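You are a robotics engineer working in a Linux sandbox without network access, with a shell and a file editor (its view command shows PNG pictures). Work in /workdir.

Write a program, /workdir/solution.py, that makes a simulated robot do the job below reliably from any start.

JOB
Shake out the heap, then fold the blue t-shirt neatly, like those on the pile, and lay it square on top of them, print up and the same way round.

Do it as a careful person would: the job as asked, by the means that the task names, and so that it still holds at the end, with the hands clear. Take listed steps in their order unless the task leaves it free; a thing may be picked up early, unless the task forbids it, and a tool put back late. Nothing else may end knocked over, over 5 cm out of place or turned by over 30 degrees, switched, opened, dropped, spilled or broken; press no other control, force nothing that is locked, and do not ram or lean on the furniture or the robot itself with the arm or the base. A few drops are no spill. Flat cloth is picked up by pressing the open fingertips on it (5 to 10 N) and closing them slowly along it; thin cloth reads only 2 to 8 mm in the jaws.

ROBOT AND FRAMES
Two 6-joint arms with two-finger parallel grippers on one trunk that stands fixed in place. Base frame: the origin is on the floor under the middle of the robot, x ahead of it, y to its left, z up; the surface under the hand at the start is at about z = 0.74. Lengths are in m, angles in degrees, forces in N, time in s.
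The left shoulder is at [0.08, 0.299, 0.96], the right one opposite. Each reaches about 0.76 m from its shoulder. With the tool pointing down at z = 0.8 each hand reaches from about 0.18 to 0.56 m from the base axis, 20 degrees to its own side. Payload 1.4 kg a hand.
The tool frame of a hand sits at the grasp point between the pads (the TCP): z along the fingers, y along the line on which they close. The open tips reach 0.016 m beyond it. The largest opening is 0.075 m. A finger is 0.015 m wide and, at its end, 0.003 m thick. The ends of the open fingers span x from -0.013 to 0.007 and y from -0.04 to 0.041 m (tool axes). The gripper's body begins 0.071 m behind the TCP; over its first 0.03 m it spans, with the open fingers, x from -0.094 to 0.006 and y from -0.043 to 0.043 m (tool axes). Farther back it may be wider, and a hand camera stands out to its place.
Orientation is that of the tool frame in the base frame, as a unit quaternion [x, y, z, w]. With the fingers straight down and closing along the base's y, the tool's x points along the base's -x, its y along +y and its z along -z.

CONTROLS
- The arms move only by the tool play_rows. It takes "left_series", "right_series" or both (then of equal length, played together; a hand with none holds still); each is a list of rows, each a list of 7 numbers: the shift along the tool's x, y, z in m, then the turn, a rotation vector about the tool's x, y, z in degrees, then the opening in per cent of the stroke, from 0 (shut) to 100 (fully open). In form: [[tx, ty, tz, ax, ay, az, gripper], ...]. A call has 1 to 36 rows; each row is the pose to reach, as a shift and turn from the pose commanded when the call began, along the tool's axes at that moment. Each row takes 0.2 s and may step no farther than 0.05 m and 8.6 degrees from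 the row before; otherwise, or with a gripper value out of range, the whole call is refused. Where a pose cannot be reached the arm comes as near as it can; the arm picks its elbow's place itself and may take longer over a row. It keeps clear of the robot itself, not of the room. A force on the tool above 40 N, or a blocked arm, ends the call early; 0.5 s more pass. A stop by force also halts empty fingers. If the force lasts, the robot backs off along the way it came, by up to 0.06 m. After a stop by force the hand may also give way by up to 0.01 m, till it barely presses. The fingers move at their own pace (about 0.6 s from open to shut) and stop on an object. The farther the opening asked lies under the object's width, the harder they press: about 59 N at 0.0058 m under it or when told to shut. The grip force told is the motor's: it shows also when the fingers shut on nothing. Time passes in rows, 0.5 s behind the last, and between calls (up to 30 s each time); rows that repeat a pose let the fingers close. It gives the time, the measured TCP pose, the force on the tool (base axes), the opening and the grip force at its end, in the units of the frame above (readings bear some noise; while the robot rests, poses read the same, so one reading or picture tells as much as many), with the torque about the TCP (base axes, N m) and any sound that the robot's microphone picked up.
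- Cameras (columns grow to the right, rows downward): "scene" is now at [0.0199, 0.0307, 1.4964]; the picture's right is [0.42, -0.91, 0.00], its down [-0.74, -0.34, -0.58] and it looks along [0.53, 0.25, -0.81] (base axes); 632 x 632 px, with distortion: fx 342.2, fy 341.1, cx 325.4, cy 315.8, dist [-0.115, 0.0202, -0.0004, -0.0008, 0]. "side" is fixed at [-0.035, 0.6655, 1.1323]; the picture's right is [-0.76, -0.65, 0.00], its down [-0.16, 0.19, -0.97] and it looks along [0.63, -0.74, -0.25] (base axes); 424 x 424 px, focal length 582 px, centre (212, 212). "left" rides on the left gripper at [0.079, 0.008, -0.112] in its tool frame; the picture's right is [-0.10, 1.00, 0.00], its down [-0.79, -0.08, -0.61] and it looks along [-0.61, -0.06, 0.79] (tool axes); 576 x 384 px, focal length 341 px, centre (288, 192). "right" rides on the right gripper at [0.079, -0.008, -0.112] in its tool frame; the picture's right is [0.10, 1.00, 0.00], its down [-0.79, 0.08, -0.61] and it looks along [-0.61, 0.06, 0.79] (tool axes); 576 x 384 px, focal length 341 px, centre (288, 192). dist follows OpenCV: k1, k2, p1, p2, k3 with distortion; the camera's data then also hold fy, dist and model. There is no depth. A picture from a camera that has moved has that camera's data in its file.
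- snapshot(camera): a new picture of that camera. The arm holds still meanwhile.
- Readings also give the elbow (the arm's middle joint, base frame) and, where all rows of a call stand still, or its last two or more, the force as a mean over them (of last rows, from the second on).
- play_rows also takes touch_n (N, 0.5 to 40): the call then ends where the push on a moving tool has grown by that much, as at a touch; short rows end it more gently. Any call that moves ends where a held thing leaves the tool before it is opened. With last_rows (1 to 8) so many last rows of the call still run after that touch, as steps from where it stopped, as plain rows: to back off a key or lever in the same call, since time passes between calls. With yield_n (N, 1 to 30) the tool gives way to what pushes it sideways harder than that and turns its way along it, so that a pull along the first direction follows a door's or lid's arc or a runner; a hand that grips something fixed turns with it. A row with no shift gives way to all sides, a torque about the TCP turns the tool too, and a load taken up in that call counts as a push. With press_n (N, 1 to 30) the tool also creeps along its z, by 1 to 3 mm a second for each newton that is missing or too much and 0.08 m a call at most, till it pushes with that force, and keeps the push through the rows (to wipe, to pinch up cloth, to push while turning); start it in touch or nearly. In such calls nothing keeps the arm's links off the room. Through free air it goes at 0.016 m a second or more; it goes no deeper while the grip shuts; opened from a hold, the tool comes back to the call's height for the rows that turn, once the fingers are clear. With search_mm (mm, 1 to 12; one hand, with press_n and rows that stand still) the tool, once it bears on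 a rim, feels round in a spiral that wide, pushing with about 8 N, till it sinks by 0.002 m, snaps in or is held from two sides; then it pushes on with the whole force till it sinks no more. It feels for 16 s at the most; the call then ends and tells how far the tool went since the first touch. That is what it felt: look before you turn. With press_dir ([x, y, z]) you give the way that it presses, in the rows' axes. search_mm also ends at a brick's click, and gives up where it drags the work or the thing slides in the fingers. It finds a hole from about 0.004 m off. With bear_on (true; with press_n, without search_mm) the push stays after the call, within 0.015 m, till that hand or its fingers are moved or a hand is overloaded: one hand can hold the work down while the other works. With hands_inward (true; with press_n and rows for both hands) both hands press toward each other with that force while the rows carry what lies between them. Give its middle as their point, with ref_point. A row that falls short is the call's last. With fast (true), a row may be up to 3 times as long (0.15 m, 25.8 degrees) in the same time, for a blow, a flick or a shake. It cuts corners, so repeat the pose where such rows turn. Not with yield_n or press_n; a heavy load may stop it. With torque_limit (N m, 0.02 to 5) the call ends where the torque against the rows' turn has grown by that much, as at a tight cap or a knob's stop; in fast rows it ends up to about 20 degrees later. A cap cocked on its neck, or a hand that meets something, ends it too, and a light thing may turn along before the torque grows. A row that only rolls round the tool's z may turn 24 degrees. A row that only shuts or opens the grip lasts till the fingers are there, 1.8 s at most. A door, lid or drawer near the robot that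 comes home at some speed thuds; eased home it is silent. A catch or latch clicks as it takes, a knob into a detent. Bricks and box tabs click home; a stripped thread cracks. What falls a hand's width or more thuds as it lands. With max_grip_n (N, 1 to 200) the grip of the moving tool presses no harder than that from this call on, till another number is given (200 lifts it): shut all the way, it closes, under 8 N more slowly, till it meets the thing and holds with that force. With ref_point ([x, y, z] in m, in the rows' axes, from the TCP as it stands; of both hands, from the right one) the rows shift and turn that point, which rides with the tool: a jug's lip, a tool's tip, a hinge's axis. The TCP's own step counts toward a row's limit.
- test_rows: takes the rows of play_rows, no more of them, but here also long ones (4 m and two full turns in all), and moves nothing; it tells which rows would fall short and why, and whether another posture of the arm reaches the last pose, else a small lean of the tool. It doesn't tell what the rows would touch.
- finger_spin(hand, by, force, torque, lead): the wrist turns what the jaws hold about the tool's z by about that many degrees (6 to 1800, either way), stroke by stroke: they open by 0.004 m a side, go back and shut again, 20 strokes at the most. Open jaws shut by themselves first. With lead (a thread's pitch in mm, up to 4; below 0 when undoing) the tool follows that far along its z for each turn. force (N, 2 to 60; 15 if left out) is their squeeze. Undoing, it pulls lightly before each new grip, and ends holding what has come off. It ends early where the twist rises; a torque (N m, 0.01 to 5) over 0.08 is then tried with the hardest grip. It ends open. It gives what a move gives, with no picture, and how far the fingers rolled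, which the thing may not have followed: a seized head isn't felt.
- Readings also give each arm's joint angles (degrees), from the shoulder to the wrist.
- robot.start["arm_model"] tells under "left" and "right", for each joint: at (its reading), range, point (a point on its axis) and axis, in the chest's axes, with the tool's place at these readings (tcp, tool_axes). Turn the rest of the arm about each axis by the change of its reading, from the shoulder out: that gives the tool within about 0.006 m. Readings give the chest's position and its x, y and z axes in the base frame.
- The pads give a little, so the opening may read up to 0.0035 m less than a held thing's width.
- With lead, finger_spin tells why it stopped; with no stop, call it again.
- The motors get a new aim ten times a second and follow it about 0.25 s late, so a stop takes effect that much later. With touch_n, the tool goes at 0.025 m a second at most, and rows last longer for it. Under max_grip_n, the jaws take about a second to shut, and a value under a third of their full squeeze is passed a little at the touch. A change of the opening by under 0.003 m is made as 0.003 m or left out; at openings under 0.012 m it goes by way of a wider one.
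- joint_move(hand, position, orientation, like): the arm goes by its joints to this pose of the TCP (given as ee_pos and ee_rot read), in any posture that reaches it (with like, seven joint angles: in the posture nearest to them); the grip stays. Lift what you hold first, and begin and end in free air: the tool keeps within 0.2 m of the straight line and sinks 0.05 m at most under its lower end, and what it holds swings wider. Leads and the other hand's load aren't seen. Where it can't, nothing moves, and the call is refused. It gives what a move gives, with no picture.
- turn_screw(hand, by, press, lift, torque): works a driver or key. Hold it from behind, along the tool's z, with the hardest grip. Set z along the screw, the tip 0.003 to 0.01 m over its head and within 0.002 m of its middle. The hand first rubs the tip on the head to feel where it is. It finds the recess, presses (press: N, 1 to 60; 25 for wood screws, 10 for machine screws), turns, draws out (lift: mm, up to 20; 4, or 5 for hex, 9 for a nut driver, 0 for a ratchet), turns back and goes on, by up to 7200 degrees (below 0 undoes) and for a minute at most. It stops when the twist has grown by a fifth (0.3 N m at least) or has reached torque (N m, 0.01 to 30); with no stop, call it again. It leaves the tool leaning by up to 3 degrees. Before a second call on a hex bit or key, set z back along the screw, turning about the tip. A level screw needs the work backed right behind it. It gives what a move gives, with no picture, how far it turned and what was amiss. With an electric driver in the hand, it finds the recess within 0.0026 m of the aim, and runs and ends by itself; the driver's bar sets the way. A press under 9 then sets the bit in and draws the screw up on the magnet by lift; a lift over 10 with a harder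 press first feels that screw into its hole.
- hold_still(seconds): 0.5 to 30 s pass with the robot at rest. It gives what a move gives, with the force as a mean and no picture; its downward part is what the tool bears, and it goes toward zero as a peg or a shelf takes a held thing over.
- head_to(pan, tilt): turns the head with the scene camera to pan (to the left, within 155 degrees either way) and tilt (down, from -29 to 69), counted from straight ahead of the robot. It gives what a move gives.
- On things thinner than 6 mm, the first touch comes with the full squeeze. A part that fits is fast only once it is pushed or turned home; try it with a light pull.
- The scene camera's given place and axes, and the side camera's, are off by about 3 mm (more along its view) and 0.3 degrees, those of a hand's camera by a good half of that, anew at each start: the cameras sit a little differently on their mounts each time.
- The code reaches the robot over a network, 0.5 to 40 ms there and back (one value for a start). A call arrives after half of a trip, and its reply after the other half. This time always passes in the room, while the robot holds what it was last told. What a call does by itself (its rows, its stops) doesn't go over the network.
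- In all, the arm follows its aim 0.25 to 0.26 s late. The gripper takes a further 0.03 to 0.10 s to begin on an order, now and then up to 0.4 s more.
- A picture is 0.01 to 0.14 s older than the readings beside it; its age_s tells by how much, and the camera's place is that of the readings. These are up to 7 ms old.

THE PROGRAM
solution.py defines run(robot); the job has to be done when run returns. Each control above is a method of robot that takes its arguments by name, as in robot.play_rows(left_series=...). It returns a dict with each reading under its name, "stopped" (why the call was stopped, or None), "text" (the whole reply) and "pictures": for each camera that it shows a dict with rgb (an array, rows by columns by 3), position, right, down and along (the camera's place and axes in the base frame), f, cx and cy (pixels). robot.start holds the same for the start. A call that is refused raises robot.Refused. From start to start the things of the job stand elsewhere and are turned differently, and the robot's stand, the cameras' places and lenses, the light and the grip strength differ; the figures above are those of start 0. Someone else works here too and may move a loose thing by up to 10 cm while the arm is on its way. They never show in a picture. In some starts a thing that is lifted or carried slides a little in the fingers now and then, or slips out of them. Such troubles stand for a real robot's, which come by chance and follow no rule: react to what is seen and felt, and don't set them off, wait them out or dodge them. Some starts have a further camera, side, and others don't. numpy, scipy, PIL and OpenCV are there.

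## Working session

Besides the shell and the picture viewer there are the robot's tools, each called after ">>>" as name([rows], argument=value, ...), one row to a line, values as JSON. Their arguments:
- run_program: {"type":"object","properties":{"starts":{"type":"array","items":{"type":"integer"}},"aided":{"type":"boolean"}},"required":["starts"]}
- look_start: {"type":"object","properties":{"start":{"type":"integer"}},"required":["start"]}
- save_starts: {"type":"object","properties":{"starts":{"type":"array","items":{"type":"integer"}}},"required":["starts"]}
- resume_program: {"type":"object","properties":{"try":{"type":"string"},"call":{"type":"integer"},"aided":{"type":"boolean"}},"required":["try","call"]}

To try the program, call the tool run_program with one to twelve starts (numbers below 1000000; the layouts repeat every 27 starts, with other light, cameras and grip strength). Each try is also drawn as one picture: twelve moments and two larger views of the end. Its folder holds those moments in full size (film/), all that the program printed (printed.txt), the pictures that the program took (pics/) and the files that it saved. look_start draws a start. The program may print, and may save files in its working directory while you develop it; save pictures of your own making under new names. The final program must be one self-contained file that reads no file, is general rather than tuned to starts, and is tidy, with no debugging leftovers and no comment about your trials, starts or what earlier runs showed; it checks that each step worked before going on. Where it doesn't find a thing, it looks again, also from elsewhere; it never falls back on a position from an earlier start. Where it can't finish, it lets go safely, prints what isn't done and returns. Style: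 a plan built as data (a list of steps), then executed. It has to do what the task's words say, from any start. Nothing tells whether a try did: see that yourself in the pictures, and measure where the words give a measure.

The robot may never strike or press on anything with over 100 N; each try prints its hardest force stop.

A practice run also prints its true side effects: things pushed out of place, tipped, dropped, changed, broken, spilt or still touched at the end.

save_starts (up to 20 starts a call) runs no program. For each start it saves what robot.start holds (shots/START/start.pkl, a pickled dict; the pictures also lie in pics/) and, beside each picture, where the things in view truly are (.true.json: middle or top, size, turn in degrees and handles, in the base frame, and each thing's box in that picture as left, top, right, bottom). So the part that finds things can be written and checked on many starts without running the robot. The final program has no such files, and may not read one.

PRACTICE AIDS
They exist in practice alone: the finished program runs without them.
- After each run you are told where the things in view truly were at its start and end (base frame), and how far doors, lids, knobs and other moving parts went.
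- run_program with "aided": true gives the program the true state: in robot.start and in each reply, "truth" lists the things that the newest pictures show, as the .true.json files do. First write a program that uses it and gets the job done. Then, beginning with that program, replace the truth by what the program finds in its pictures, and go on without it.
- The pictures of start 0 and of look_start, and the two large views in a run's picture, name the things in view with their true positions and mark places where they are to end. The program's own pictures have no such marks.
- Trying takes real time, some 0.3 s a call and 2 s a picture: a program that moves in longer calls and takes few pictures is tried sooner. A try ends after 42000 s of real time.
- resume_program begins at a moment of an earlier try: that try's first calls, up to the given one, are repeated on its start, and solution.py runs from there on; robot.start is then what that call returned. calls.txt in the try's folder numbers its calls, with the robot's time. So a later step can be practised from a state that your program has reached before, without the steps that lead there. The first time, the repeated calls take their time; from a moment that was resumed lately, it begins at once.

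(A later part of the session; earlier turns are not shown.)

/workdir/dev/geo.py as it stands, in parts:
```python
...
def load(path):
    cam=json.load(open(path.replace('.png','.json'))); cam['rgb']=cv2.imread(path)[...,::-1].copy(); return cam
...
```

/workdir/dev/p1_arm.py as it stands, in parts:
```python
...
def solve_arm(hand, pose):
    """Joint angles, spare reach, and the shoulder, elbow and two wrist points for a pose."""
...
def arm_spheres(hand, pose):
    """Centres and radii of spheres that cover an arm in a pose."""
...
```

```bash
cd /workdir; ls runs/006*; grep -hE "^(left|right)|Error|Trouble" runs/006*/log.txt | cut -c1-200; python3 -c "
import pickle,glob,collections,re
for n in ('plate','pair'):
    D=pickle.load(open(glob.glob(f'runs/006*/{n}.pkl')[0],'rb'))
    for k,v in collections.Counter(re.sub(r'[-\d.]+','#',d[-1]) for d in D).most_common(7): print(v,k[:330])
"
```

```text
runs/006_start0:
calls.txt
film
film.png
log.txt
moves.pkl
pics
plate.pkl
printed.txt
solution.py

runs/006_start10:
calls.txt
film
film.png
log.txt
moves.pkl
pair.pkl
pics
printed.txt
solution.py

runs/006_start14:
calls.txt
film
film.png
log.txt
moves.pkl
pics
printed.txt
solution.py

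runs/006_start3:
calls.txt
film
film.png
log.txt
moves.pkl
pics
printed.txt
solution.py
right 0 [0.4228, 0.0038, 0.7586] [-0.8, 0.1, 2.6] stopped in row 13 (right hand): the force on the tool changed by as much as was asked; the commanded pose now lies on the row's line, as far along as 
right 20 [0.4238, 0.0041, 0.7637] [0.4, -1.3, 2.1] stopped in row 13 (right hand): the force on the tool changed by as much as was asked; the commanded pose now lies on the row's line, as far along as
right 30 [0.5636, 0.0032, 0.7665] [-1.4, -0.4, 1.9] stopped in row 13 (right hand): the force on the tool changed by as much as was asked; the commanded pose now lies on the row's line, as far along a
right 36 [0.5645, 0.0034, 0.7673] [-2.0, -0.9, 2.5] stopped in row 13 (right hand): the force on the tool changed by as much as was asked; the commanded pose now lies on the row's line, as far along a
right 40 [0.5642, 0.0033, 0.7676] [-2.4, -0.9, 2.2] stopped in row 13 (right hand): the force on the tool changed by as much as was asked; the commanded pose now lies on the row's line, as far along a
right 44 [0.5635, 0.0032, 0.7681] [-0.7, -0.8, 2.0] stopped in row 12 (right hand): the force on the tool changed by as much as was asked; the commanded pose now lies on the row's line, as far along a
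right 48 [0.5646, 0.0035, 0.7685] [-0.8, -0.5, 1.5] stopped in row 12 (right hand): the force on the tool changed by as much as was asked; the commanded pose now lies on the row's line, as far along a
left 30 [0.544, -0.0017, 0.7625] [-1.7, 0.4, 2.2] stopped in row 11 (left hand): the force on the tool changed by as much as was asked; the commanded pose now lies on the row's line, as far along as t
left 36 [0.5614, -0.0082, 0.7636] [-1.4, 0.8, 2.6] stopped in row 13 (left hand): the force on the tool changed by as much as was asked; the commanded pose now lies on the row's line, as far along as 
left 40 [0.5605, -0.0054, 0.7641] [-0.5, 0.5, 2.6] stopped in row 13 (left hand): the force on the tool changed by as much as was asked; the commanded pose now lies on the row's line, as far along as 
left 44 [0.563, -0.0068, 0.7643] [-2.9, 0.8, 3.1] stopped in row 13 (left hand): the force on the tool changed by as much as was asked; the commanded pose now lies on the row's line, as far along as t
left 48 [0.5623, -0.0061, 0.7646] [-2.1, 1.4, 1.8] stopped in row 13 (left hand): the force on the tool changed by as much as was asked; the commanded pose now lies on the row's line, as far along as 
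left -15 [0.3505, -0.0062, 0.7563] [-0.1, -0.2, 2.1] stopped in row 13 (left hand): the force on the tool changed by as much as was asked; the commanded pose now lies on the row's line, as far along a
left 0 [0.3516, -0.0073, 0.7563] [-0.3, 0.1, 1.8] stopped in row 13 (left hand): the force on the tool changed by as much as was asked; the commanded pose now lies on the row's line, as far along as t
left 20 [0.3512, -0.004, 0.7601] [0.1, 0.4, 2.6] stopped in row 13 (left hand): the force on the tool changed by as much as was asked; the commanded pose now lies on the row's line, as far along as th
right 0 [0.4221, 0.0068, 0.7578] [0.2, -0.5, 2.0] stopped in row 13 (right hand): the force on the tool changed by as much as was asked; the commanded pose now lies on the row's line, as far along as 
right 20 [0.4223, 0.0055, 0.7606] [-0.9, -0.3, 1.8] stopped in row 13 (right hand): the force on the tool changed by as much as was asked; the commanded pose now lies on the row's line, as far along a
right 30 [0.5655, 0.0026, 0.7607] [1.3, 0.9, 6.0] None -0.8560386241736808
right 36 [0.5597, -0.0011, 0.7622] [-1.7, -0.8, 2.7] stopped in row 10 (right hand): the force on the tool changed by as much as was asked; the commanded pose now lies on the row's line, as far along 
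right 40 [0.5645, 0.0018, 0.7624] [-0.2, -0.9, 2.3] stopped in row 13 (right hand): the force on the tool changed by as much as was asked; the commanded pose now lies on the row's line, as far along a
right 44 [0.5653, 0.0022, 0.7623] [-0.8, -0.3, 2.4] stopped in row 13 (right hand): the force on the tool changed by as much as was asked; the commanded pose now lies on the row's line, as far along a
right 48 [0.5635, 0.001, 0.7623] [-0.2, -1.0, 2.1] stopped in row 13 (right hand): the force on the tool changed by as much as was asked; the commanded pose now lies on the row's line, as far along as
left 30 [0.5519, 0.0053, 0.7628] [-0.4, 0.2, 3.1] stopped in row 13 (left hand): the force on the tool changed by as much as was asked; the commanded pose now lies on the row's line, as far along as t
left 36 [0.5646, -0.0021, 0.7632] [-1.0, 0.9, 1.8] stopped in row 13 (left hand): the force on the tool changed by as much as was asked; the commanded pose now lies on the row's line, as far along as 
left 40 [0.5654, -0.0014, 0.7632] [-1.9, 0.9, 1.7] stopped in row 13 (left hand): the force on the tool changed by as much as was asked; the commanded pose now lies on the row's line, as far along as 
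left 44 [0.5643, -0.0016, 0.7629] [-1.2, 0.8, 1.6] stopped in row 13 (left hand): the force on the tool changed by as much as was asked; the commanded pose now lies on the row's line, as far along as 
left 48 [0.5635, -0.0018, 0.763] [-1.4, 1.0, 2.2] stopped in row 13 (left hand): the force on the tool changed by as much as was asked; the commanded pose now lies on the row's line, as far along as t
left -15 [0.3517, -0.0058, 0.7602] [0.5, -0.8, 2.4] stopped in row 13 (left hand): the force on the tool changed by as much as was asked; the commanded pose now lies on the row's line, as far along as
left 0 [0.3518, -0.0047, 0.7593] [0.3, -0.1, 3.5] stopped in row 13 (left hand): the force on the tool changed by as much as was asked; the commanded pose now lies on the row's line, as far along as t
left 20 [0.3514, -0.0043, 0.7621] [-0.9, 0.1, 2.6] stopped in row 12 (left hand): the force on the tool changed by as much as was asked; the commanded pose now lies on the row's line, as far along as 
539 every row is in reach
63 left hand would fall short: row # (row #: the arm would meet the robot's body; short by # m and # degrees; no clear posture reaches the last pose from here; it does with the tool turned by [#, #, #] degrees about the base axes)
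32 left hand would fall short: row #, # (row #: joint # at its end (# is at the shoulder); short by # m and # degrees; another posture of the arm reaches the last pose)
27 left hand would fall short: row # (row #: joint # at its end (# is at the shoulder); short by # m and # degrees; another posture of the arm reaches the last pose)
22 left hand would fall short: row # (row #: the arm would meet the robot's body; short by # m and # degrees; no clear posture reaches the last pose from here)
8 left hand would fall short: row #, # (row #: joint # at its end (# is at the shoulder); short by # m and # degrees; no clear posture reaches the last pose from here)
6 left hand would fall short: row #, # (row #: joint # at its end (# is at the shoulder); short by # m and # degrees; no clear posture reaches the last pose from here; it does with the tool turned by [#, #, #] degrees about the base axes)
391 every row is in reach
229 left hand would fall short: row # (row #: the arm would meet the other arm; short by # m and # degrees; another posture of the arm reaches the last pose)
right hand would fall short: row # (row #: the arm would meet the other arm; short by # m and # degrees; another posture of the arm reaches the last pose)
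43 left hand would fall short: row # (row #: the arm would meet the other arm; short by # m and # degrees; another posture of the arm reaches the last pose)
34 right hand would fall short: row # (row #: the arm would meet the other arm; short by # m and # degrees; another posture of the arm reaches the last pose)
1 left hand would fall short: row # (row #: the arm would meet the other arm; short by # m and # degrees; no clear posture reaches the last pose from here; it does with the tool turned by [#, #, #] degrees about the base axes)
right hand would fall short: row # (row #: the arm would meet the other arm; short by # m and # degrees; 
1 left hand would fall short: row # (row #: the arm would meet the robot's body; short by # m and # degrees; no clear posture reaches the last pose from here; it does with the tool turned by [#, #, #] degrees about the base axes)
1 left hand would fall short: row # (row #: the arm would meet the other arm; short by # m and # degrees; another posture of the arm reaches the last pose)
right hand would fall short: row # (row #: the arm would meet the other arm; short by # m and # degrees; no clear posture reaches the last pose from here; it does with the tool
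```

```bash
cd /workdir; ls; ls dev runs; cat dev/p0_head.py dev/d_log.py dev/p1_arm.py
```

```text
dev
pics
runs
shots
solution.py
start0
tmp
dev:
d_log.py
e1.py
e2.py
e3.py
e4.py
geo.py
ik.py
kin.py
lib0.py
mock.py
mont.py
p0_head.py
p1_arm.py
tops.py
vis0.py

runs:
003_start10
004_start0
004_start10
004_start19
005_start0
005_start1
005_start10
005_start12
005_start14
005_start17
005_start19
005_start24
005_start3
005_start4
005_start7
005_start9
006_start0
006_start10
006_start14
006_start3
import math

import cv2
import numpy as np
from scipy import ndimage
from scipy.spatial.transform import Rotation

TABLE = 0.74
HANDS = ("left", "right")


import time, pickle, json, traceback
np.set_printoptions(precision=3, suppress=True, linewidth=200)
LOG = {"t0": time.time(), "n": 0, "moves": [], "looks": []}
def log(*a):
    with open("log.txt", "a") as f: print(*a, file=f)
class Counting:
    def __init__(s, r): s._r = r; s.start = r.start; s.Refused = r.Refused
    def __getattr__(s, name):
        def f(**kw):
            o = getattr(s._r, name)(**kw); LOG["n"] += 1; LOG["last"] = o; return o
        return f
def log_move(arms, paths, chunk):
    r = arms.reading
    s = f"  #{LOG['n']} t={r['time']} real={time.time()-LOG['t0']:.0f} rows={len(chunk)} stop={r['stopped']}"
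    gap = min(arm_gap(row.get('left', arms.pose['left']), row.get('right', arms.pose['right'])) for row in chunk)
    s += f" gap={gap:.3f}"
    for h in paths:
        s += f"\n      {h[0]} cmd={arms.pose[h]} err={(arms.position(h)-arms.pose[h][:3])*1000} F={arms.force(h)} w={arms.width(h)}"
    extra = [l for l in r['text'].split('\n') if not l.startswith(('left_', 'right_', 'left joints', 'right joints', 'time', 'chest', 'head'))]
    if extra: s += f"\n      TEXT {extra}"
    log(s)
    LOG["moves"].append(dict(n=LOG['n'], rows=chunk, r={k: v for k, v in r.items() if k not in ('pictures', 'text', 'arm_model')}))
    pickle.dump(LOG["moves"], open("moves.pkl", "wb"))
def log_look(reply, tag=""):
    t = [t for t in reply.get("truth", []) if t["name"] == "blue t-shirt"]
    LOG["truth"] = t[0] if t else None
    log(f"  #{LOG['n']} LOOK {tag}", *( [t[0]["own_corners"], "neck", t[0]["neck"], "open", t[0]["lies_open"], "top", t[0]["top_z"]] if t else []))
    LOG["looks"].append(dict(n=LOG['n'], tag=tag, truth=reply.get("truth"), r={k: v for k, v in reply.items() if k not in ('pictures', 'text', 'arm_model', 'truth')}))
    pickle.dump(LOG["looks"], open("looks.pkl", "wb"))


# ---------------------------------------------------------------- arm geometry
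# A pose is (x, y, z, yaw, tilt): the jaws close along a level line, and the fingers lean by tilt
# from straight down toward the heading yaw.

SHOULDER = {"left": np.array([0.06, 0.3, 0.96]), "right": np.array([0.06, -0.3, 0.96])}
UPPER_ARM, FOREARM, FOREARM_BEND = 0.264, math.hypot(0.245, 0.06), math.atan2(0.06, 0.245)
JOINT_LOW = np.array([-140, -80, 6, -84, 8, -112])
JOINT_HIGH = np.array([140, 112, 168, 84, 172, 112])


def heading(v):
    return math.degrees(math.atan2(v[1], v[0]))


def unit(angle):
    return np.array([math.cos(math.radians(angle)), math.sin(math.radians(angle))])


def wrap(angle, period=360):
    return (angle + period / 2) % period - period / 2


def tool_axes(yaw, tilt):
    (cy, sy), (ct, st) = unit(yaw), unit(tilt)
    return np.array([[-cy * ct, -sy, cy * st], [-sy * ct, cy, sy * st], [-st, 0.0, -ct]])


def solve_arm(hand, pose):
    """Joint angles, spare reach, and the shoulder, elbow and two wrist points for a pose."""
    axes = tool_axes(pose[3], pose[4])
    x, z = axes[:, 0], axes[:, 2]
    wrist = np.asarray(pose[:3]) - 0.1663 * z - 0.044 * x - SHOULDER[hand]
    swing = math.atan2(wrist[1], wrist[0])
    out, up = np.array([math.cos(swing), math.sin(swing), 0.0]), np.array([0.0, 0.0, 1.0])
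    aside = math.asin(max(-1.0, min(1.0, z[1] * out[0] - z[0] * out[1])))
    pitch = math.atan2(-z[2], z @ out)
    r, h = wrist @ out - 0.02 - 0.074 * math.cos(pitch), wrist[2] + 0.074 * math.sin(pitch)
    spare = UPPER_ARM + FOREARM - math.hypot(r, h)
    d = min(max(math.hypot(r, h), 0.02), UPPER_ARM + FOREARM - 1e-6)
    upper = math.atan2(h, r) + math.acos((UPPER_ARM**2 + d * d - FOREARM**2) / (2 * UPPER_ARM * d))
    fore = upper - math.acos((d * d - UPPER_ARM**2 - FOREARM**2) / (2 * UPPER_ARM * FOREARM)) - FOREARM_BEND
    level = -out * math.sin(pitch) - up * math.cos(pitch)
    roll = math.atan2(-axes[:, 1] @ level, x @ level)
    joints = np.degrees([swing, math.pi / 2 - upper, upper - fore, pitch + fore, math.pi / 2 + aside, roll])
    elbow = out * (0.02 + UPPER_ARM * math.cos(upper)) + up * UPPER_ARM * math.sin(upper)
    return joints, spare, SHOULDER[hand] + np.array([out * 0.02, elbow, out * (r + 0.02) + up * h, wrist])


def reachable(hand, pose, margin=0.004):
    joints, spare, _ = solve_arm(hand, pose)
    return spare > margin and bool(np.all(joints > JOINT_LOW) and np.all(joints < JOINT_HIGH))


def steepest_tilt(height):
    """How far a hand may lean at this height above a surface before its camera meets it."""
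    drop = (0.03 - height) / math.hypot(0.112, 0.079)
    return 130.0 if drop <= -0.95 else math.degrees(math.acos(drop)) - 35.2


def lean_to_reach(hand, pose, floor=TABLE):
    """The pose with the nearest tilt at which the arm reaches it, or None."""
    limit = steepest_tilt(pose[2] - floor)
    start = min(pose[4], limit)
    for change in sorted(range(-130, 131, 2), key=abs):
        leaned = np.array([*pose[:4], start + change])
        if -25 <= leaned[4] <= limit and reachable(hand, leaned):
            return leaned
    return None


def facing(hand, point, z, tilt=10.0):
    """A pose over a point with the hand facing away from its shoulder."""
    return np.array([point[0], point[1], z, heading(np.asarray(point[:2]) - SHOULDER[hand][:2]), tilt])


def arm_spheres(hand, pose):
    """Centres and radii of spheres that cover an arm in a pose."""
    links = solve_arm(hand, pose)[2]
    t = np.linspace(0, 1, 5)[:, None]
    tool = np.array([[0, 0, 0], [-0.02, 0, -0.04], [-0.044, 0, -0.085], [-0.044, 0, -0.125], [0.079, 0, -0.112]])
    centres = np.vstack([links[0] + t * (links[1] - links[0]), links[1] + t * (links[2] - links[1]), links[3:],
                         np.asarray(pose[:3]) + tool @ tool_axes(pose[3], pose[4]).T])
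    return centres, np.array([0.04] * 4 + [0.05] * 2 + [0.04] * 3 + [0.05, 0.05, 0.025, 0.04, 0.06, 0.05, 0.025])


def arm_gap(left_pose, right_pose):
    (a, ra), (b, rb) = arm_spheres("left", left_pose), arm_spheres("right", right_pose)
    return float((np.linalg.norm(a[:, None] - b, axis=2) - ra[:, None] - rb).min())


# ---------------------------------------------------------------- moving

class Trouble(Exception):
    """A step did not work out."""


class Arms:
    """Plays paths of poses and keeps track of what each hand was last told."""

    def __init__(self, robot):
        self.robot, self.reading = robot, robot.start
        self.pose, self.frame = {}, {}
        self.opening = {hand: 100.0 if self.width(hand) > 0.03 else 0.0 for hand in HANDS}
        for hand in HANDS:
            self.adopt_reading(hand)

    def position(self, hand):
        return np.array(self.reading[hand + "_ee_pos"])

    def width(self, hand):
        return self.reading[hand + "_gripper_width"]

    def force(self, hand):
        return np.array(self.reading[hand + "_wrist_force"])

    def adopt_reading(self, hand):
        axes = Rotation.from_quat(self.reading[hand + "_ee_rot"]).as_matrix()
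        yaw = heading([axes[1, 1], -axes[0, 1]])
        tilt = heading([-axes[2, 2], axes[:2, 2] @ unit(yaw)])
        self.pose[hand] = np.array([*self.position(hand), yaw, tilt])
        self.frame[hand] = (self.position(hand), axes)

    def rows_through(self, paths, step, turn):
        """Poses and openings, row by row, along waypoints (pose, opening); a None keeps what was."""
        now = {hand: np.append(self.pose[hand], self.opening[hand]) for hand in paths}
        rows = []
        for k in range(max(len(path) for path in paths.values())):
            goal = {hand: state.copy() for hand, state in now.items()}
            for hand, path in paths.items():
                pose, opening = path[k] if k < len(path) else (None, None)
                if pose is not None:
                    goal[hand][:5] = self.checked(hand, pose)
                if opening is not None:
                    goal[hand][5] = opening
            count = self.rows_needed(now, goal, step, turn)
            start = now
            for i in range(1, count + 1):
                row = {hand: start[hand] + (goal[hand] - start[hand]) * i / count for hand in paths}
                for hand in paths:
                    row[hand][:5] = self.checked(hand, row[hand][:5])
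                parts = self.rows_needed(now, row, step * 1.02, turn * 1.02)
                rows += [{hand: now[hand] + (row[hand] - now[hand]) * j / parts for hand in paths}
                         for j in range(1, parts + 1)]
                now = row
        return rows

    @staticmethod
    def rows_needed(a, b, step, turn):
        return max(1, *(math.ceil(max(np.linalg.norm(b[hand][:3] - a[hand][:3]) / step,
                                      np.linalg.norm(b[hand][3:5] - a[hand][3:5]) / turn) - 1e-6) for hand in a))

    @staticmethod
    def checked(hand, pose):
        """The pose, leaned and if need be drawn toward the shoulder till it is in reach."""
        pose = np.array(pose, float)
        for _ in range(60):
            leaned = lean_to_reach(hand, pose)
            if leaned is not None:
                return leaned
            away = pose[:2] - SHOULDER[hand][:2]
            pose[:2] += 0.004 * away / np.linalg.norm(away) * (-1 if np.linalg.norm(away) > 0.3 else 1)
        raise Trouble(f"the {hand} hand cannot reach its place")

    def play(self, speed=0.24, **paths):
        """Moves the named hands together through their waypoints."""
        fast = speed > 0.245
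        rows = self.rows_through(paths, speed * 0.2, min(24.0, 8.0 * speed / 0.24) if fast else 8.0)
        for first in range(0, len(rows), 36):
            chunk, series = rows[first:first + 36], {}
            for hand in paths:
                origin, axes = self.frame[hand]
                series[hand + "_series"] = [
                    [*map(float, (row[hand][:3] - origin) @ axes),
                     *map(float, Rotation.from_matrix(axes.T @ tool_axes(*row[hand][3:5])).as_rotvec(degrees=True)),
                     float(np.clip(row[hand][5], 0, 100))] for row in chunk]
            self.reading = self.robot.play_rows(**series, **({"fast": True} if fast else {}))
            for hand in paths:
                last = chunk[-1][hand]
                self.pose[hand], self.opening[hand] = last[:5].copy(), last[5]
                self.frame[hand] = (last[:3].copy(), tool_axes(*last[3:5]))
            log_move(self, paths, chunk)  # DEV
            if self.reading["stopped"] or "out of reach" in self.reading["text"]:
                for hand in paths:
                    self.adopt_reading(hand)
                raise Trouble(self.reading["stopped"] or "an arm fell short of its path")

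    def shifted(self, hand, dx=0.0, dy=0.0, dz=0.0):
        return self.pose[hand] + [dx, dy, dz, 0, 0]
```

```bash
cd /workdir; cat dev/e3.py; cat dev/geo.py dev/tops.py dev/mont.py
```

```text
def project(cam, P):
    P=np.asarray(P,float); d=P-np.asarray(cam['position'])
    z=d@np.asarray(cam['along']); x=d@np.asarray(cam['right'])/z; y=d@np.asarray(cam['down'])/z
    if cam.get('dist') is not None:
        k1,k2,p1,p2,k3=cam['dist']; r2=x*x+y*y; r2=np.minimum(r2,4)
        s=1+k1*r2+k2*r2**2+k3*r2**3
        x,y=x*s+2*p1*x*y+p2*(r2+2*x*x), y*s+p1*(r2+2*y*y)+2*p2*x*y
    return np.stack([cam['f']*x+cam['cx'],cam.get('fy',cam['f'])*y+cam['cy']],-1)
def isblue(im):
    im=im.astype(float)
    return ((im[...,2]>im[...,1]*1.12)&(im[...,2]>im[...,0]*1.3)&(im[...,2]>20))|((im[...,0]>2*im[...,2])&(im[...,1]>1.6*im[...,2])&(im[...,0]>90))
def blue_points(cam):
    xs=np.arange(0.19,0.8,0.002); ys=np.arange(-0.15,0.58,0.002)
    X,Y=np.meshgrid(xs,ys,indexing='ij')
    uv=project(cam,np.stack([X,Y,np.full_like(X,0.745)],-1)).astype(np.float32)
    m=isblue(cv2.remap(cam['rgb'],uv[...,0],uv[...,1],cv2.INTER_LINEAR)).astype(np.uint8)
    m=cv2.morphologyEx(m,cv2.MORPH_OPEN,np.ones((3,3)))
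    n,lab,st,_=cv2.connectedComponentsWithStats(m); k=1+np.argmax(st[1:,4])
    return np.stack([X[lab==k],Y[lab==k]],-1)
PARK={'left':np.array([0.17,0.55,0.98,60,5]),'right':np.array([0.17,-0.55,0.98,-60,5])}
def look(A,tag='',cam='scene'):
    o=A.robot.snapshot(camera=cam); A.reading={**A.reading,**o}; log_look(o,tag); return o['pictures'][cam]
def pinch(A,pts,opening=50,depth=0.012):
    goal={h:A.checked(h,facing(h,p,TABLE+0.017)) for h,p in pts.items()}
    up=lambda h,dz:goal[h]+[0,0,dz,0,0]
    A.play(speed=0.4,**{h:[(up(h,0.12),opening)] for h in pts})
    A.play(**{h:[(up(h,0.06),None),(up(h,0.03),None),(up(h,0.005),None),(up(h,-depth),None),(None,None)] for h in pts})
    A.play(**{h:[(None,0)] for h in pts})
def release(A,hands):
    A.play(**{h:[(A.shifted(h,dz=0.002),40),(A.shifted(h,dz=0.004),60),(A.shifted(h,dz=0.01),60),(A.shifted(h,dz=0.1),60)] for h in hands})
def lay_line(A,end_y):
    top=facing('left',(0.42,0.1),1.36,80); a=facing('left',(0.42,-0.04),1.33,80)
    A.play(speed=0.45,left=[(A.shifted('left',dz=0.12),None),(top,None)])
    A.play(speed=0.7,left=[(top+[0,0,-0.1,0,0],None),(top,None),(top+[0,0,-0.1,0,0],None),(top,None),(None,None)])
    A.play(left=[(a,None),(facing('left',(0.42,end_y),0.79,20),None)])
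def tip_of(P,d,band=0.025):
    s=P@d; far=P[np.argmax(s)]; near=P[np.linalg.norm(P-far,axis=1)<band+0.005]
    return near.mean(0)
def sag(A,cam):
    l,r=A.position('left'),A.position('right'); dz=np.arange(-0.05,0.25,0.003)
    uv=project(cam,(l+r)/2-dz[:,None]*[0,0,1]).astype(np.float32)
    m=isblue(cv2.remap(cam['rgb'],uv[None,:,0],uv[None,:,1],cv2.INTER_LINEAR))[0]
    return dz[np.argmax(m)]
def hold_pose(d,x=0.5,z=1.22,yc=0.1,tilt=70):
    return dict(left=np.array([x,yc+d/2,z,0,tilt]),right=np.array([x,yc-d/2,z,15,tilt]))
def two_hand(A,d):
    P=hold_pose(d)
    A.play(speed=0.35,**{h:[(A.shifted(h,dz=0.1),None),(P[h],None)] for h in HANDS})
    for k in range(4):
        cam=look(A,'held'); s=sag(A,cam); dm=np.linalg.norm(A.position('left')-A.position('right'))
        log('   d',round(dm,3),'sag',round(s,3))
        if k==3 or s<0.012: break
        d+=float(np.clip(np.hypot(dm,2*s)-dm,0.012,0.12)); P=hold_pose(d)
        A.play(**{h:[(P[h],None)] for h in HANDS})
    A.play(speed=0.7,**{h:[(P[h]+[0,0,-0.08,0,0],None),(P[h],None)]*2+[(None,None)] for h in HANDS})
    look(A,'held')
    if 'side' in A.robot.start['pictures']: look(A,'held','side')
    yc=max(0.14,d/2-0.1)
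    a=hold_pose(d,0.70,1.2,yc,80); e=hold_pose(d,0.29,0.775,yc,10)
    m=hold_pose(d,0.36,0.82,yc,20)
    A.play(**{h:[(a[h],None),(m[h],None),(e[h],None)] for h in HANDS})
    release(A,HANDS)
    A.play(speed=0.5,**{h:[(PARK[h],None)] for h in HANDS})
    return look(A,'laid')
def main(robot):
    A=Arms(robot)
    A.play(speed=0.4,**{h:[(A.shifted(h,dz=max(0,0.98-A.pose[h][2])),None),(PARK[h],None)] for h in HANDS})
    robot.head_to(pan=15,tilt=52)
    P=blue_points(look(A,'heap'))
    pinch(A,{'left':tip_of(P,unit(180),0.03)})
    lay_line(A,0.46); release(A,['left']); A.play(speed=0.5,left=[(PARK['left'],None)])
    P=blue_points(look(A,'line1'))
    pinch(A,{'left':tip_of(P,unit(-90))})
    lay_line(A,0.5)
    P=blue_points(look(A,'line2'))
    pinch(A,{'right':tip_of(P,unit(-90))})
    d=np.linalg.norm(A.position('left')-A.position('right'))
    P=blue_points(two_hand(A,d-0.01))
    # third grip: the far tip and one of the two near corners
    far=tip_of(P,unit(0)); L=tip_of(P,unit(115)); R=tip_of(P,unit(-115))
    log('far',far,'L',L,'R',R)
    if np.linalg.norm(far-L)>np.linalg.norm(far-R): pts={'left':L,'right':far}
    else: pts={'left':far,'right':R}
    pinch(A,pts)
    d=np.linalg.norm(A.position('left')-A.position('right'))
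    two_hand(A,d-0.01)
def run(robot):
    try: main(Counting(robot))
    except Exception: log(traceback.format_exc())
import numpy as np, cv2, json, pickle
from scipy.spatial.transform import Rotation as Rot
def project(cam, P):
    P=np.asarray(P,float); d=P-np.asarray(cam['position'])
    z=d@np.asarray(cam['along']); x=d@np.asarray(cam['right'])/z; y=d@np.asarray(cam['down'])/z
    if cam.get('dist') is not None:
        k1,k2,p1,p2,k3=cam['dist']; r2=x*x+y*y; r2=np.minimum(r2,4)
        s=1+k1*r2+k2*r2**2+k3*r2**3
        x,y=x*s+2*p1*x*y+p2*(r2+2*x*x), y*s+p1*(r2+2*y*y)+2*p2*x*y
    u=cam['f']*x+cam['cx']; v=cam.get('fy',cam['f'])*y+cam['cy']
    u=np.where(z>0.01,u,-1e4)
    return np.stack([u,v],-1)
def top(cam,z=0.74,xr=(0.1,1.2),yr=(-0.8,0.9),res=0.002,grid=True):
    xs=np.arange(xr[1],xr[0],-res); ys=np.arange(yr[1],yr[0],-res)
    X,Y=np.meshgrid(xs,ys,indexing='ij')
    uv=project(cam,np.stack([X,Y,np.full_like(X,z)],-1)).astype(np.float32)
    im=cv2.remap(cam['rgb'],uv[...,0],uv[...,1],cv2.INTER_CUBIC)
    if grid:
        for x in np.arange(np.ceil(xr[0]*10)/10,xr[1],0.1):
            r=int(round((xr[1]-x)/res)); cv2.putText(im,f'{x:.1f}',(0,r),0,0.4,(255,0,0))
            for y in np.arange(np.ceil(yr[0]*10)/10,yr[1],0.1):
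                c=int(round((yr[1]-y)/res)); cv2.circle(im,(c,r),1,(255,0,0),-1)
        for y in np.arange(np.ceil(yr[0]*10)/10,yr[1],0.1):
            c=int(round((yr[1]-y)/res)); cv2.putText(im,f'{y:.1f}',(c-10,12),0,0.4,(255,0,0))
    return im
def load(path):
    cam=json.load(open(path.replace('.png','.json'))); cam['rgb']=cv2.imread(path)[...,::-1].copy(); return cam
def save(path,im): cv2.imwrite(path,im[...,::-1])
import sys,glob,pickle,os,re
sys.path.insert(0,'/workdir/dev')
from geo import *
def looks(d):
    L=pickle.load(open(d+'/looks.pkl','rb')); P=sorted(p for p in glob.glob(d+'/pics/*.png') if not os.path.basename(p).startswith('000_'))
    return [(l,p) for l,p in zip(L,P)]
def tile(d,l,p,res=0.0024,xr=(0.14,0.86),yr=(-0.22,0.62),marks=True):
    im=top(load(p),xr=xr,yr=yr,res=res,grid=False,z=0.745)
    px=lambda q:(int((yr[1]-q[1])/res),int((xr[1]-q[0])/res))
    t=[t for t in (l['truth'] or []) if t['name']=='blue t-shirt']
    if t and marks and 'own_corners' in t[0]:
        for q,c in zip(t[0]['own_corners']+[t[0]['neck']],[(255,0,0),(255,128,0),(0,255,255),(255,255,255),(255,0,255)]): cv2.circle(im,px(q),3,c,-1)
    cv2.putText(im,f"{d.split('start')[-1]} #{l['n']} {l['tag']}",(3,14),0,0.5,(255,255,0),1,cv2.LINE_AA)
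    return im
def sheet(ims,cols,out='/workdir/tmp/a.jpg'):
    h,w=max(i.shape[0] for i in ims),max(i.shape[1] for i in ims); W=np.zeros((h*((len(ims)+cols-1)//cols),w*cols,3),np.uint8)
    for j,i in enumerate(ims): W[h*(j//cols):h*(j//cols)+i.shape[0],w*(j%cols):w*(j%cols)+i.shape[1]]=i
    save(out,W)
def rundirs(pat): return sorted(glob.glob('/workdir/runs/'+pat+'*'),key=lambda d:[int(x) for x in re.findall(r'\d+',d)])
if __name__=='__main__':
    res=float(sys.argv[4]) if len(sys.argv)>4 else 0.0028
    ims=[tile(d,l,p,res) for d in rundirs(sys.argv[1]) for l,p in looks(d) if re.fullmatch(sys.argv[2],l['tag']) and 'scene' in p]
    sheet(ims,int(sys.argv[3]))
import sys,glob,os
from PIL import Image, ImageDraw
def mont(files,out,cols=4,size=474,crop=None):
    rows=(len(files)+cols-1)//cols
    W=Image.new('RGB',(cols*size,rows*size))
    for j,f in enumerate(files):
        im=Image.open(f).convert('RGB')
        if crop: im=im.crop(crop)
        s=size/max(im.size); im=im.resize((int(im.size[0]*s),int(im.size[1]*s)),Image.LANCZOS)
        p=f.split('/'); ImageDraw.Draw(im).text((3,3),p[1].split('_')[-1]+' '+p[-1][:-4],fill=(255,255,0),font_size=14,stroke_width=1,stroke_fill=(0,0,0))
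        W.paste(im,(size*(j%cols),size*(j//cols)))
    W.save(out,quality=88)
if __name__=='__main__':
    mont(sys.argv[3:],'tmp/a.jpg',int(sys.argv[1]),int(sys.argv[2]))
```

```bash
cd /workdir; cat dev/e4.py; cat dev/mock.py
```

```text
def rel(A,h,pose):
    o,ax=A.frame[h]
    return [*map(float,(pose[:3]-o)@ax),*map(float,Rotation.from_matrix(ax.T@tool_axes(*pose[3:5])).as_rotvec(degrees=True)),50.0]
def main(robot):
    A=Arms(robot); rng=np.random.default_rng(int(robot.start['pictures']['scene']['f']*10))
    f=robot.start['pictures']['scene']['f']
    A.play(**{h:[(A.shifted(h,dz=max(0,0.98-A.pose[h][2])),None),(np.array([0.36,0.33*s,1.0,0,10]),50)] for h,s in zip(HANDS,(1,-1))})
    out=[]
    if f<350:
        while len(out)<700:
            p=np.array([rng.uniform(0.16,0.36),rng.uniform(-0.15,0.55),rng.choice([0.745,0.76,0.8,0.86,0.92,0.98]),rng.uniform(-110,110),rng.uniform(-20,40)])
            if not reachable('left',p): continue
            m=p.copy(); m[0]=0.4; m[2]=0.9
            o=robot.test_rows(left_series=[rel(A,'left',m),rel(A,'left',p)]); out.append((p,o['text']))
        pickle.dump(out,open('plate.pkl','wb'))
    elif f<372:
        while len(out)<700:
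            c=np.array([rng.uniform(0.3,0.6),rng.uniform(-0.25,0.3)]); d=unit(rng.uniform(-30,210))*rng.uniform(0.05,0.2); z=rng.choice([0.755,0.755,0.85,1.0])
            P={}
            for h,s in zip(HANDS,(1,-1)):
                p=facing(h,c+s*d,z,rng.uniform(0,20)); p[3]+=rng.uniform(-70,70); P[h]=lean_to_reach(h,p)
            if any(v is None or v[0]<0.29 for v in P.values()): continue
            g=arm_gap(P['left'],P['right'])
            if not -0.07<g<0.05: continue
            o=robot.test_rows(**{h+'_series':[rel(A,h,P[h])] for h in HANDS}); out.append((P,g,o['text']))
        pickle.dump(out,open('pair.pkl','wb'))
    else:
        for h,xy,tilts in (('right',(0.42,0.0),(0,20)),('right',(0.56,0.0),(30,36,40,44,48)),('left',(0.56,0.0),(30,36,40,44,48)),('left',(0.35,0.0),(-15,0,20))):
            for t in tilts:
                p=facing(h,xy,0.80,t); A.play(**{h:[(p+[0,0,0.08,0,0],50),(p,None)]})
                z=(tool_axes(*p[3:]).T@[0,0,-1.0])
                o=robot.play_rows(**{h+'_series':[[*map(float,z*0.005*k),0,0,0,50] for k in range(1,14)]},touch_n=5)
                log(h,t,o[h+'_ee_pos'],o[h+'_wrist_force'],o['stopped'],Rotation.from_quat(o[h+'_ee_rot']).apply([0,0,1])[2])
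                A.reading=o; A.adopt_reading(h)
            A.play(**{h:[(A.shifted(h,dz=0.15),None),(np.array([0.3,0.45*(1 if h=='left' else -1),1.0,0,10]),50)]})
        robot.snapshot(camera='side')
def run(robot):
    try: main(Counting(robot))
    except Exception: log(traceback.format_exc())
"""Kinematic stand-in: checks row limits, returns stored pictures."""
import sys,pickle,glob,json,os,numpy as np,cv2
from scipy.spatial.transform import Rotation as Rot
class Mock:
    class Refused(Exception): pass
    def __init__(s,start,pics):
        s.start=pickle.load(open(f'/workdir/shots/{start}/start.pkl','rb')); s.r={k:v for k,v in s.start.items() if k!='pictures'}; s.pics=pics; s.i=0
    def play_rows(s,fast=False,**kw):
        n=0
        for h in ('left','right'):
            rows=kw.get(h+'_series')
            if not rows: continue
            assert 1<=len(rows)<=36; n=len(rows); prev=np.zeros(7); k=3 if fast else 1
            for r in rows:
                r=np.array(r); assert np.linalg.norm(r[:3]-prev[:3])<=0.05*k,(r,prev)
                a=np.degrees((Rot.from_rotvec(prev[3:6],degrees=True).inv()*Rot.from_rotvec(r[3:6],degrees=True)).magnitude()); assert a<=8.6*k,(a,r,prev); prev=r
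            R=Rot.from_quat(s.r[h+'_ee_rot']); s.r[h+'_ee_pos']=list(np.array(s.r[h+'_ee_pos'])+R.apply(r[:3])); s.r[h+'_ee_rot']=list((R*Rot.from_rotvec(r[3:6],degrees=True)).as_quat())
            s.r[h+'_gripper_width']=max(0.003,r[6]*0.00075)
        s.r['time']=round(s.r['time']+0.2*n+0.6,1)
        return dict(s.r,pictures={})
    def head_to(s,**kw): return dict(s.r,pictures={})
    def hold_still(s,**kw): return dict(s.r,pictures={})
    def snapshot(s,camera):
        p=s.pics[min(s.i,len(s.pics)-1)]; s.i+=1
        cam=json.load(open(p.replace('.png','.json'))); cam={k:(np.array(v) if isinstance(v,list) else v) for k,v in cam.items()}; cam['rgb']=cv2.imread(p)[...,::-1].copy()
        return dict(s.r,pictures={camera:cam})
if __name__=='__main__':
    pics=[os.path.abspath(p) for p in sys.argv[2:]]; src=open('/workdir/solution.py').read()
    os.makedirs('/workdir/tmp/mock',exist_ok=True); os.chdir('/workdir/tmp/mock')
    if os.path.exists('log.txt'): os.remove('log.txt')
    g={}; exec(compile(src,'/workdir/solution.py','exec'),g); g['run'](Mock(int(sys.argv[1]),pics))
```

```bash
cd /workdir; cat > tmp/an.py <<'E'
import pickle,numpy as np,collections,sys
src=open('dev/p0_head.py').read()+open('dev/p1_arm.py').read(); exec(src)
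P=pickle.load(open('runs/006_start0/plate.pkl','rb'))
print(collections.Counter(t[:140] for p,t in P).most_common(6))
X=np.array([p for p,t in P]); bad=np.array(["robot's body" in t for p,t in P])
np.set_printoptions(precision=3,suppress=True,linewidth=200)
# min x of the tool spheres
def pts(p):
    c,r=arm_spheres('left',p); return c,r
import itertools
for k in range(16):
    c=np.array([pts(p)[0][k] for p in X])
    print(k,'bad x range',np.percentile(c[bad,0],[0,50,90,100]),'ok',np.percentile(c[~bad,0],[0,2,10]))
for p in X[bad][np.argsort(-X[bad][:,0])][:30]: print(p, solve_arm('left',p)[0])
Q=pickle.load(open('runs/006_start10/pair.pkl','rb'))
g=np.array([q[1] for q in Q]); b=np.array(['other arm' in q[2] for q in Q]); ok=np.array(['every row' in q[2] for q in Q])
for lo in np.arange(-0.07,0.05,0.01):
    m=(g>=lo)&(g<lo+0.01); print(round(lo,2),m.sum(),b[m].sum(),ok[m].sum())
E
python3 tmp/an.py
```

```text
[('every row is in reach', 539), ("left hand would fall short: row 2 (row 2: the arm would meet the robot's body; short by 0.026 m and 0.0 degrees; no clear posture reaches th", 4), ("left hand would fall short: row 2 (row 2: the arm would meet the robot's body; short by 0.023 m and 0.0 degrees; no clear posture reaches th", 4), ("left hand would fall short: row 2 (row 2: the arm would meet the robot's body; short by 0.01 m and 0.0 degrees; no clear posture reaches the", 3), ("left hand would fall short: row 2 (row 2: the arm would meet the robot's body; short by 0.017 m and 0.0 degrees; no clear posture reaches th", 3), ("left hand would fall short: row 2 (row 2: the arm would meet the robot's body; short by 0.005 m and 0.0 degrees; no clear posture reaches th", 3)]
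0 bad x range [0.063 0.073 0.08  0.08 ] ok [0.065 0.067 0.07 ]
1 bad x range [0.035 0.079 0.092 0.102] ok [0.029 0.05  0.063]
2 bad x range [-0.008  0.087  0.11   0.123] ok [-0.021  0.023  0.052]
3 bad x range [-0.052  0.095  0.128  0.147] ok [-0.071 -0.004  0.04 ]
4 bad x range [-0.096  0.103  0.148  0.173] ok [-0.121 -0.03   0.028]
5 bad x range [-0.096  0.103  0.148  0.173] ok [-0.121 -0.03   0.028]
6 bad x range [-0.036  0.122  0.169  0.2  ] ok [-0.064  0.02   0.075]
7 bad x range [0.013 0.141 0.193 0.227] ok [-0.006  0.073  0.12 ]
8 bad x range [0.059 0.161 0.216 0.254] ok [0.051 0.117 0.16 ]
9 bad x range [0.102 0.186 0.241 0.281] ok [0.109 0.155 0.194]
10 bad x range [0.112 0.197 0.245 0.283] ok [0.123 0.166 0.205]
11 bad x range [0.16  0.197 0.276 0.304] ok [0.16  0.172 0.197]
12 bad x range [0.159 0.201 0.278 0.303] ok [0.164 0.178 0.207]
13 bad x range [0.155 0.207 0.28  0.304] ok [0.163 0.179 0.216]
14 bad x range [0.134 0.201 0.26  0.289] ok [0.143 0.176 0.21 ]
15 bad x range [0.038 0.141 0.179 0.23 ] ok [0.044 0.087 0.135]
[ 0.304  0.176  0.745 15.842 27.173] [-32.671  19.932 146.999  -5.712 110.005 -45.172]
[ 0.301 -0.084  0.745 -0.483 37.791] [-65.603  46.27   99.485  16.178 123.773 -59.594]
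[ 0.298  0.277  0.76  24.736 33.426] [-13.606   8.956 161.715 -18.041 109.982 -33.429]
[ 0.294 -0.059  0.76   5.407 35.86 ] [-64.658  41.631 102.961  21.564 123.415 -65.89 ]
[ 0.289  0.117  0.76  19.084 29.837] [-46.585  20.784 138.79    7.13  116.958 -62.469]
[  0.286   0.249   0.745 -30.473  34.727] [ -7.042  14.16  167.671 -34.286  76.907  19.606]
[ 0.279  0.103  0.8   15.228 27.4  ] [-48.577  13.084 135.279  18.749 114.389 -61.008]
[ 0.279  0.402  0.8   29.881 35.669] [ 23.295  -7.778 164.205 -11.917  93.835  -5.359]
[ 0.276  0.013  0.76  -9.037 21.501] [-55.263  30.537 120.444  13.775 105.347 -44.16 ]
[ 0.276  0.155  0.76  14.476 18.597] [-35.859  16.675 142.997   8.206 104.211 -48.818]
[  0.273  -0.129   0.8   -25.118  36.991] [-69.008  38.964  98.765  13.774 114.654 -37.538]
[ 0.265  0.17   0.745 47.942 36.752] [-47.705  24.074 141.662  18.467 126.544 -97.035]
[  0.263   0.03    0.76  -12.217   8.137] [-50.856  33.241 114.895  25.491  95.071 -38.356]
[ 0.261  0.155  0.8   48.945 29.485] [-45.917  11.547 137.202  33.995 119.368 -95.582]
[ 0.254 -0.003  0.745 -0.063  5.14 ] [-53.588  39.979 107.345  29.615  94.131 -53.414]
[ 0.254  0.191  0.76  30.318 16.763] [-30.597  11.808 149.68   10.183 104.598 -59.847]
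[ 0.254 -0.01   0.76  -6.791 36.089] [-66.455  29.546 126.642   3.601 120.557 -54.09 ]
[ 0.245  0.339  0.92  -4.495 36.979] [ 20.089 -44.664 150.104  40.16   75.508  20.077]
[ 0.243 -0.074  0.76  -7.881 37.293] [-72.107  38.01  110.891  12.776 123.067 -58.745]
[ 0.243  0.091  0.745 42.056 15.225] [-49.113  25.664 133.222  21.432 105.222 -91.211]
[ 0.243  0.182  0.8   30.661 38.596] [-51.248   1.313 152.358  19.92  128.142 -79.692]
[ 0.237  0.088  0.745 46.326 27.853] [ -57.877   28.656  129.737   28.995  116.931 -105.974]
[ 0.237  0.277  0.745 24.807 14.49 ] [ -7.191   9.353 160.833  -2.547  97.619 -31.172]
[ 0.235 -0.074  0.745 20.856 12.111] [-63.847  46.294  94.408  38.163 102.058 -84.583]
[ 0.233  0.529  0.745 63.441 38.595] [ 49.689  21.159 159.128 -38.072  98.528 -10.829]
[  0.232   0.399   0.745 -23.674  -0.526] [ 20.731  20.094 145.826  14.456  90.368  44.404]
[  0.225   0.398   0.76  -21.614  38.576] [ 50.741   5.699 165.73   -5.02   53.543  67.86 ]
[  0.225   0.17    0.8   -56.555  27.992] [-34.031 -11.102 162.084   2.869  79.642  20.113]
[ 0.216  0.371  0.92   7.75  31.61 ] [ 30.886 -44.217 148.005  46.705  78.116  19.996]
[  0.213   0.16    0.745 -98.615  17.476] [-40.481  13.384 154.524   2.655  75.224  56.907]
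-0.07 30 29 1
-0.06 30 24 6
-0.05 45 39 6
-0.04 56 39 17
-0.03 62 47 15
-0.02 61 40 21
-0.01 68 29 39
0.0 80 27 53
0.01 91 21 69
0.02 62 6 56
0.03 61 6 55
0.04 54 1 53
```

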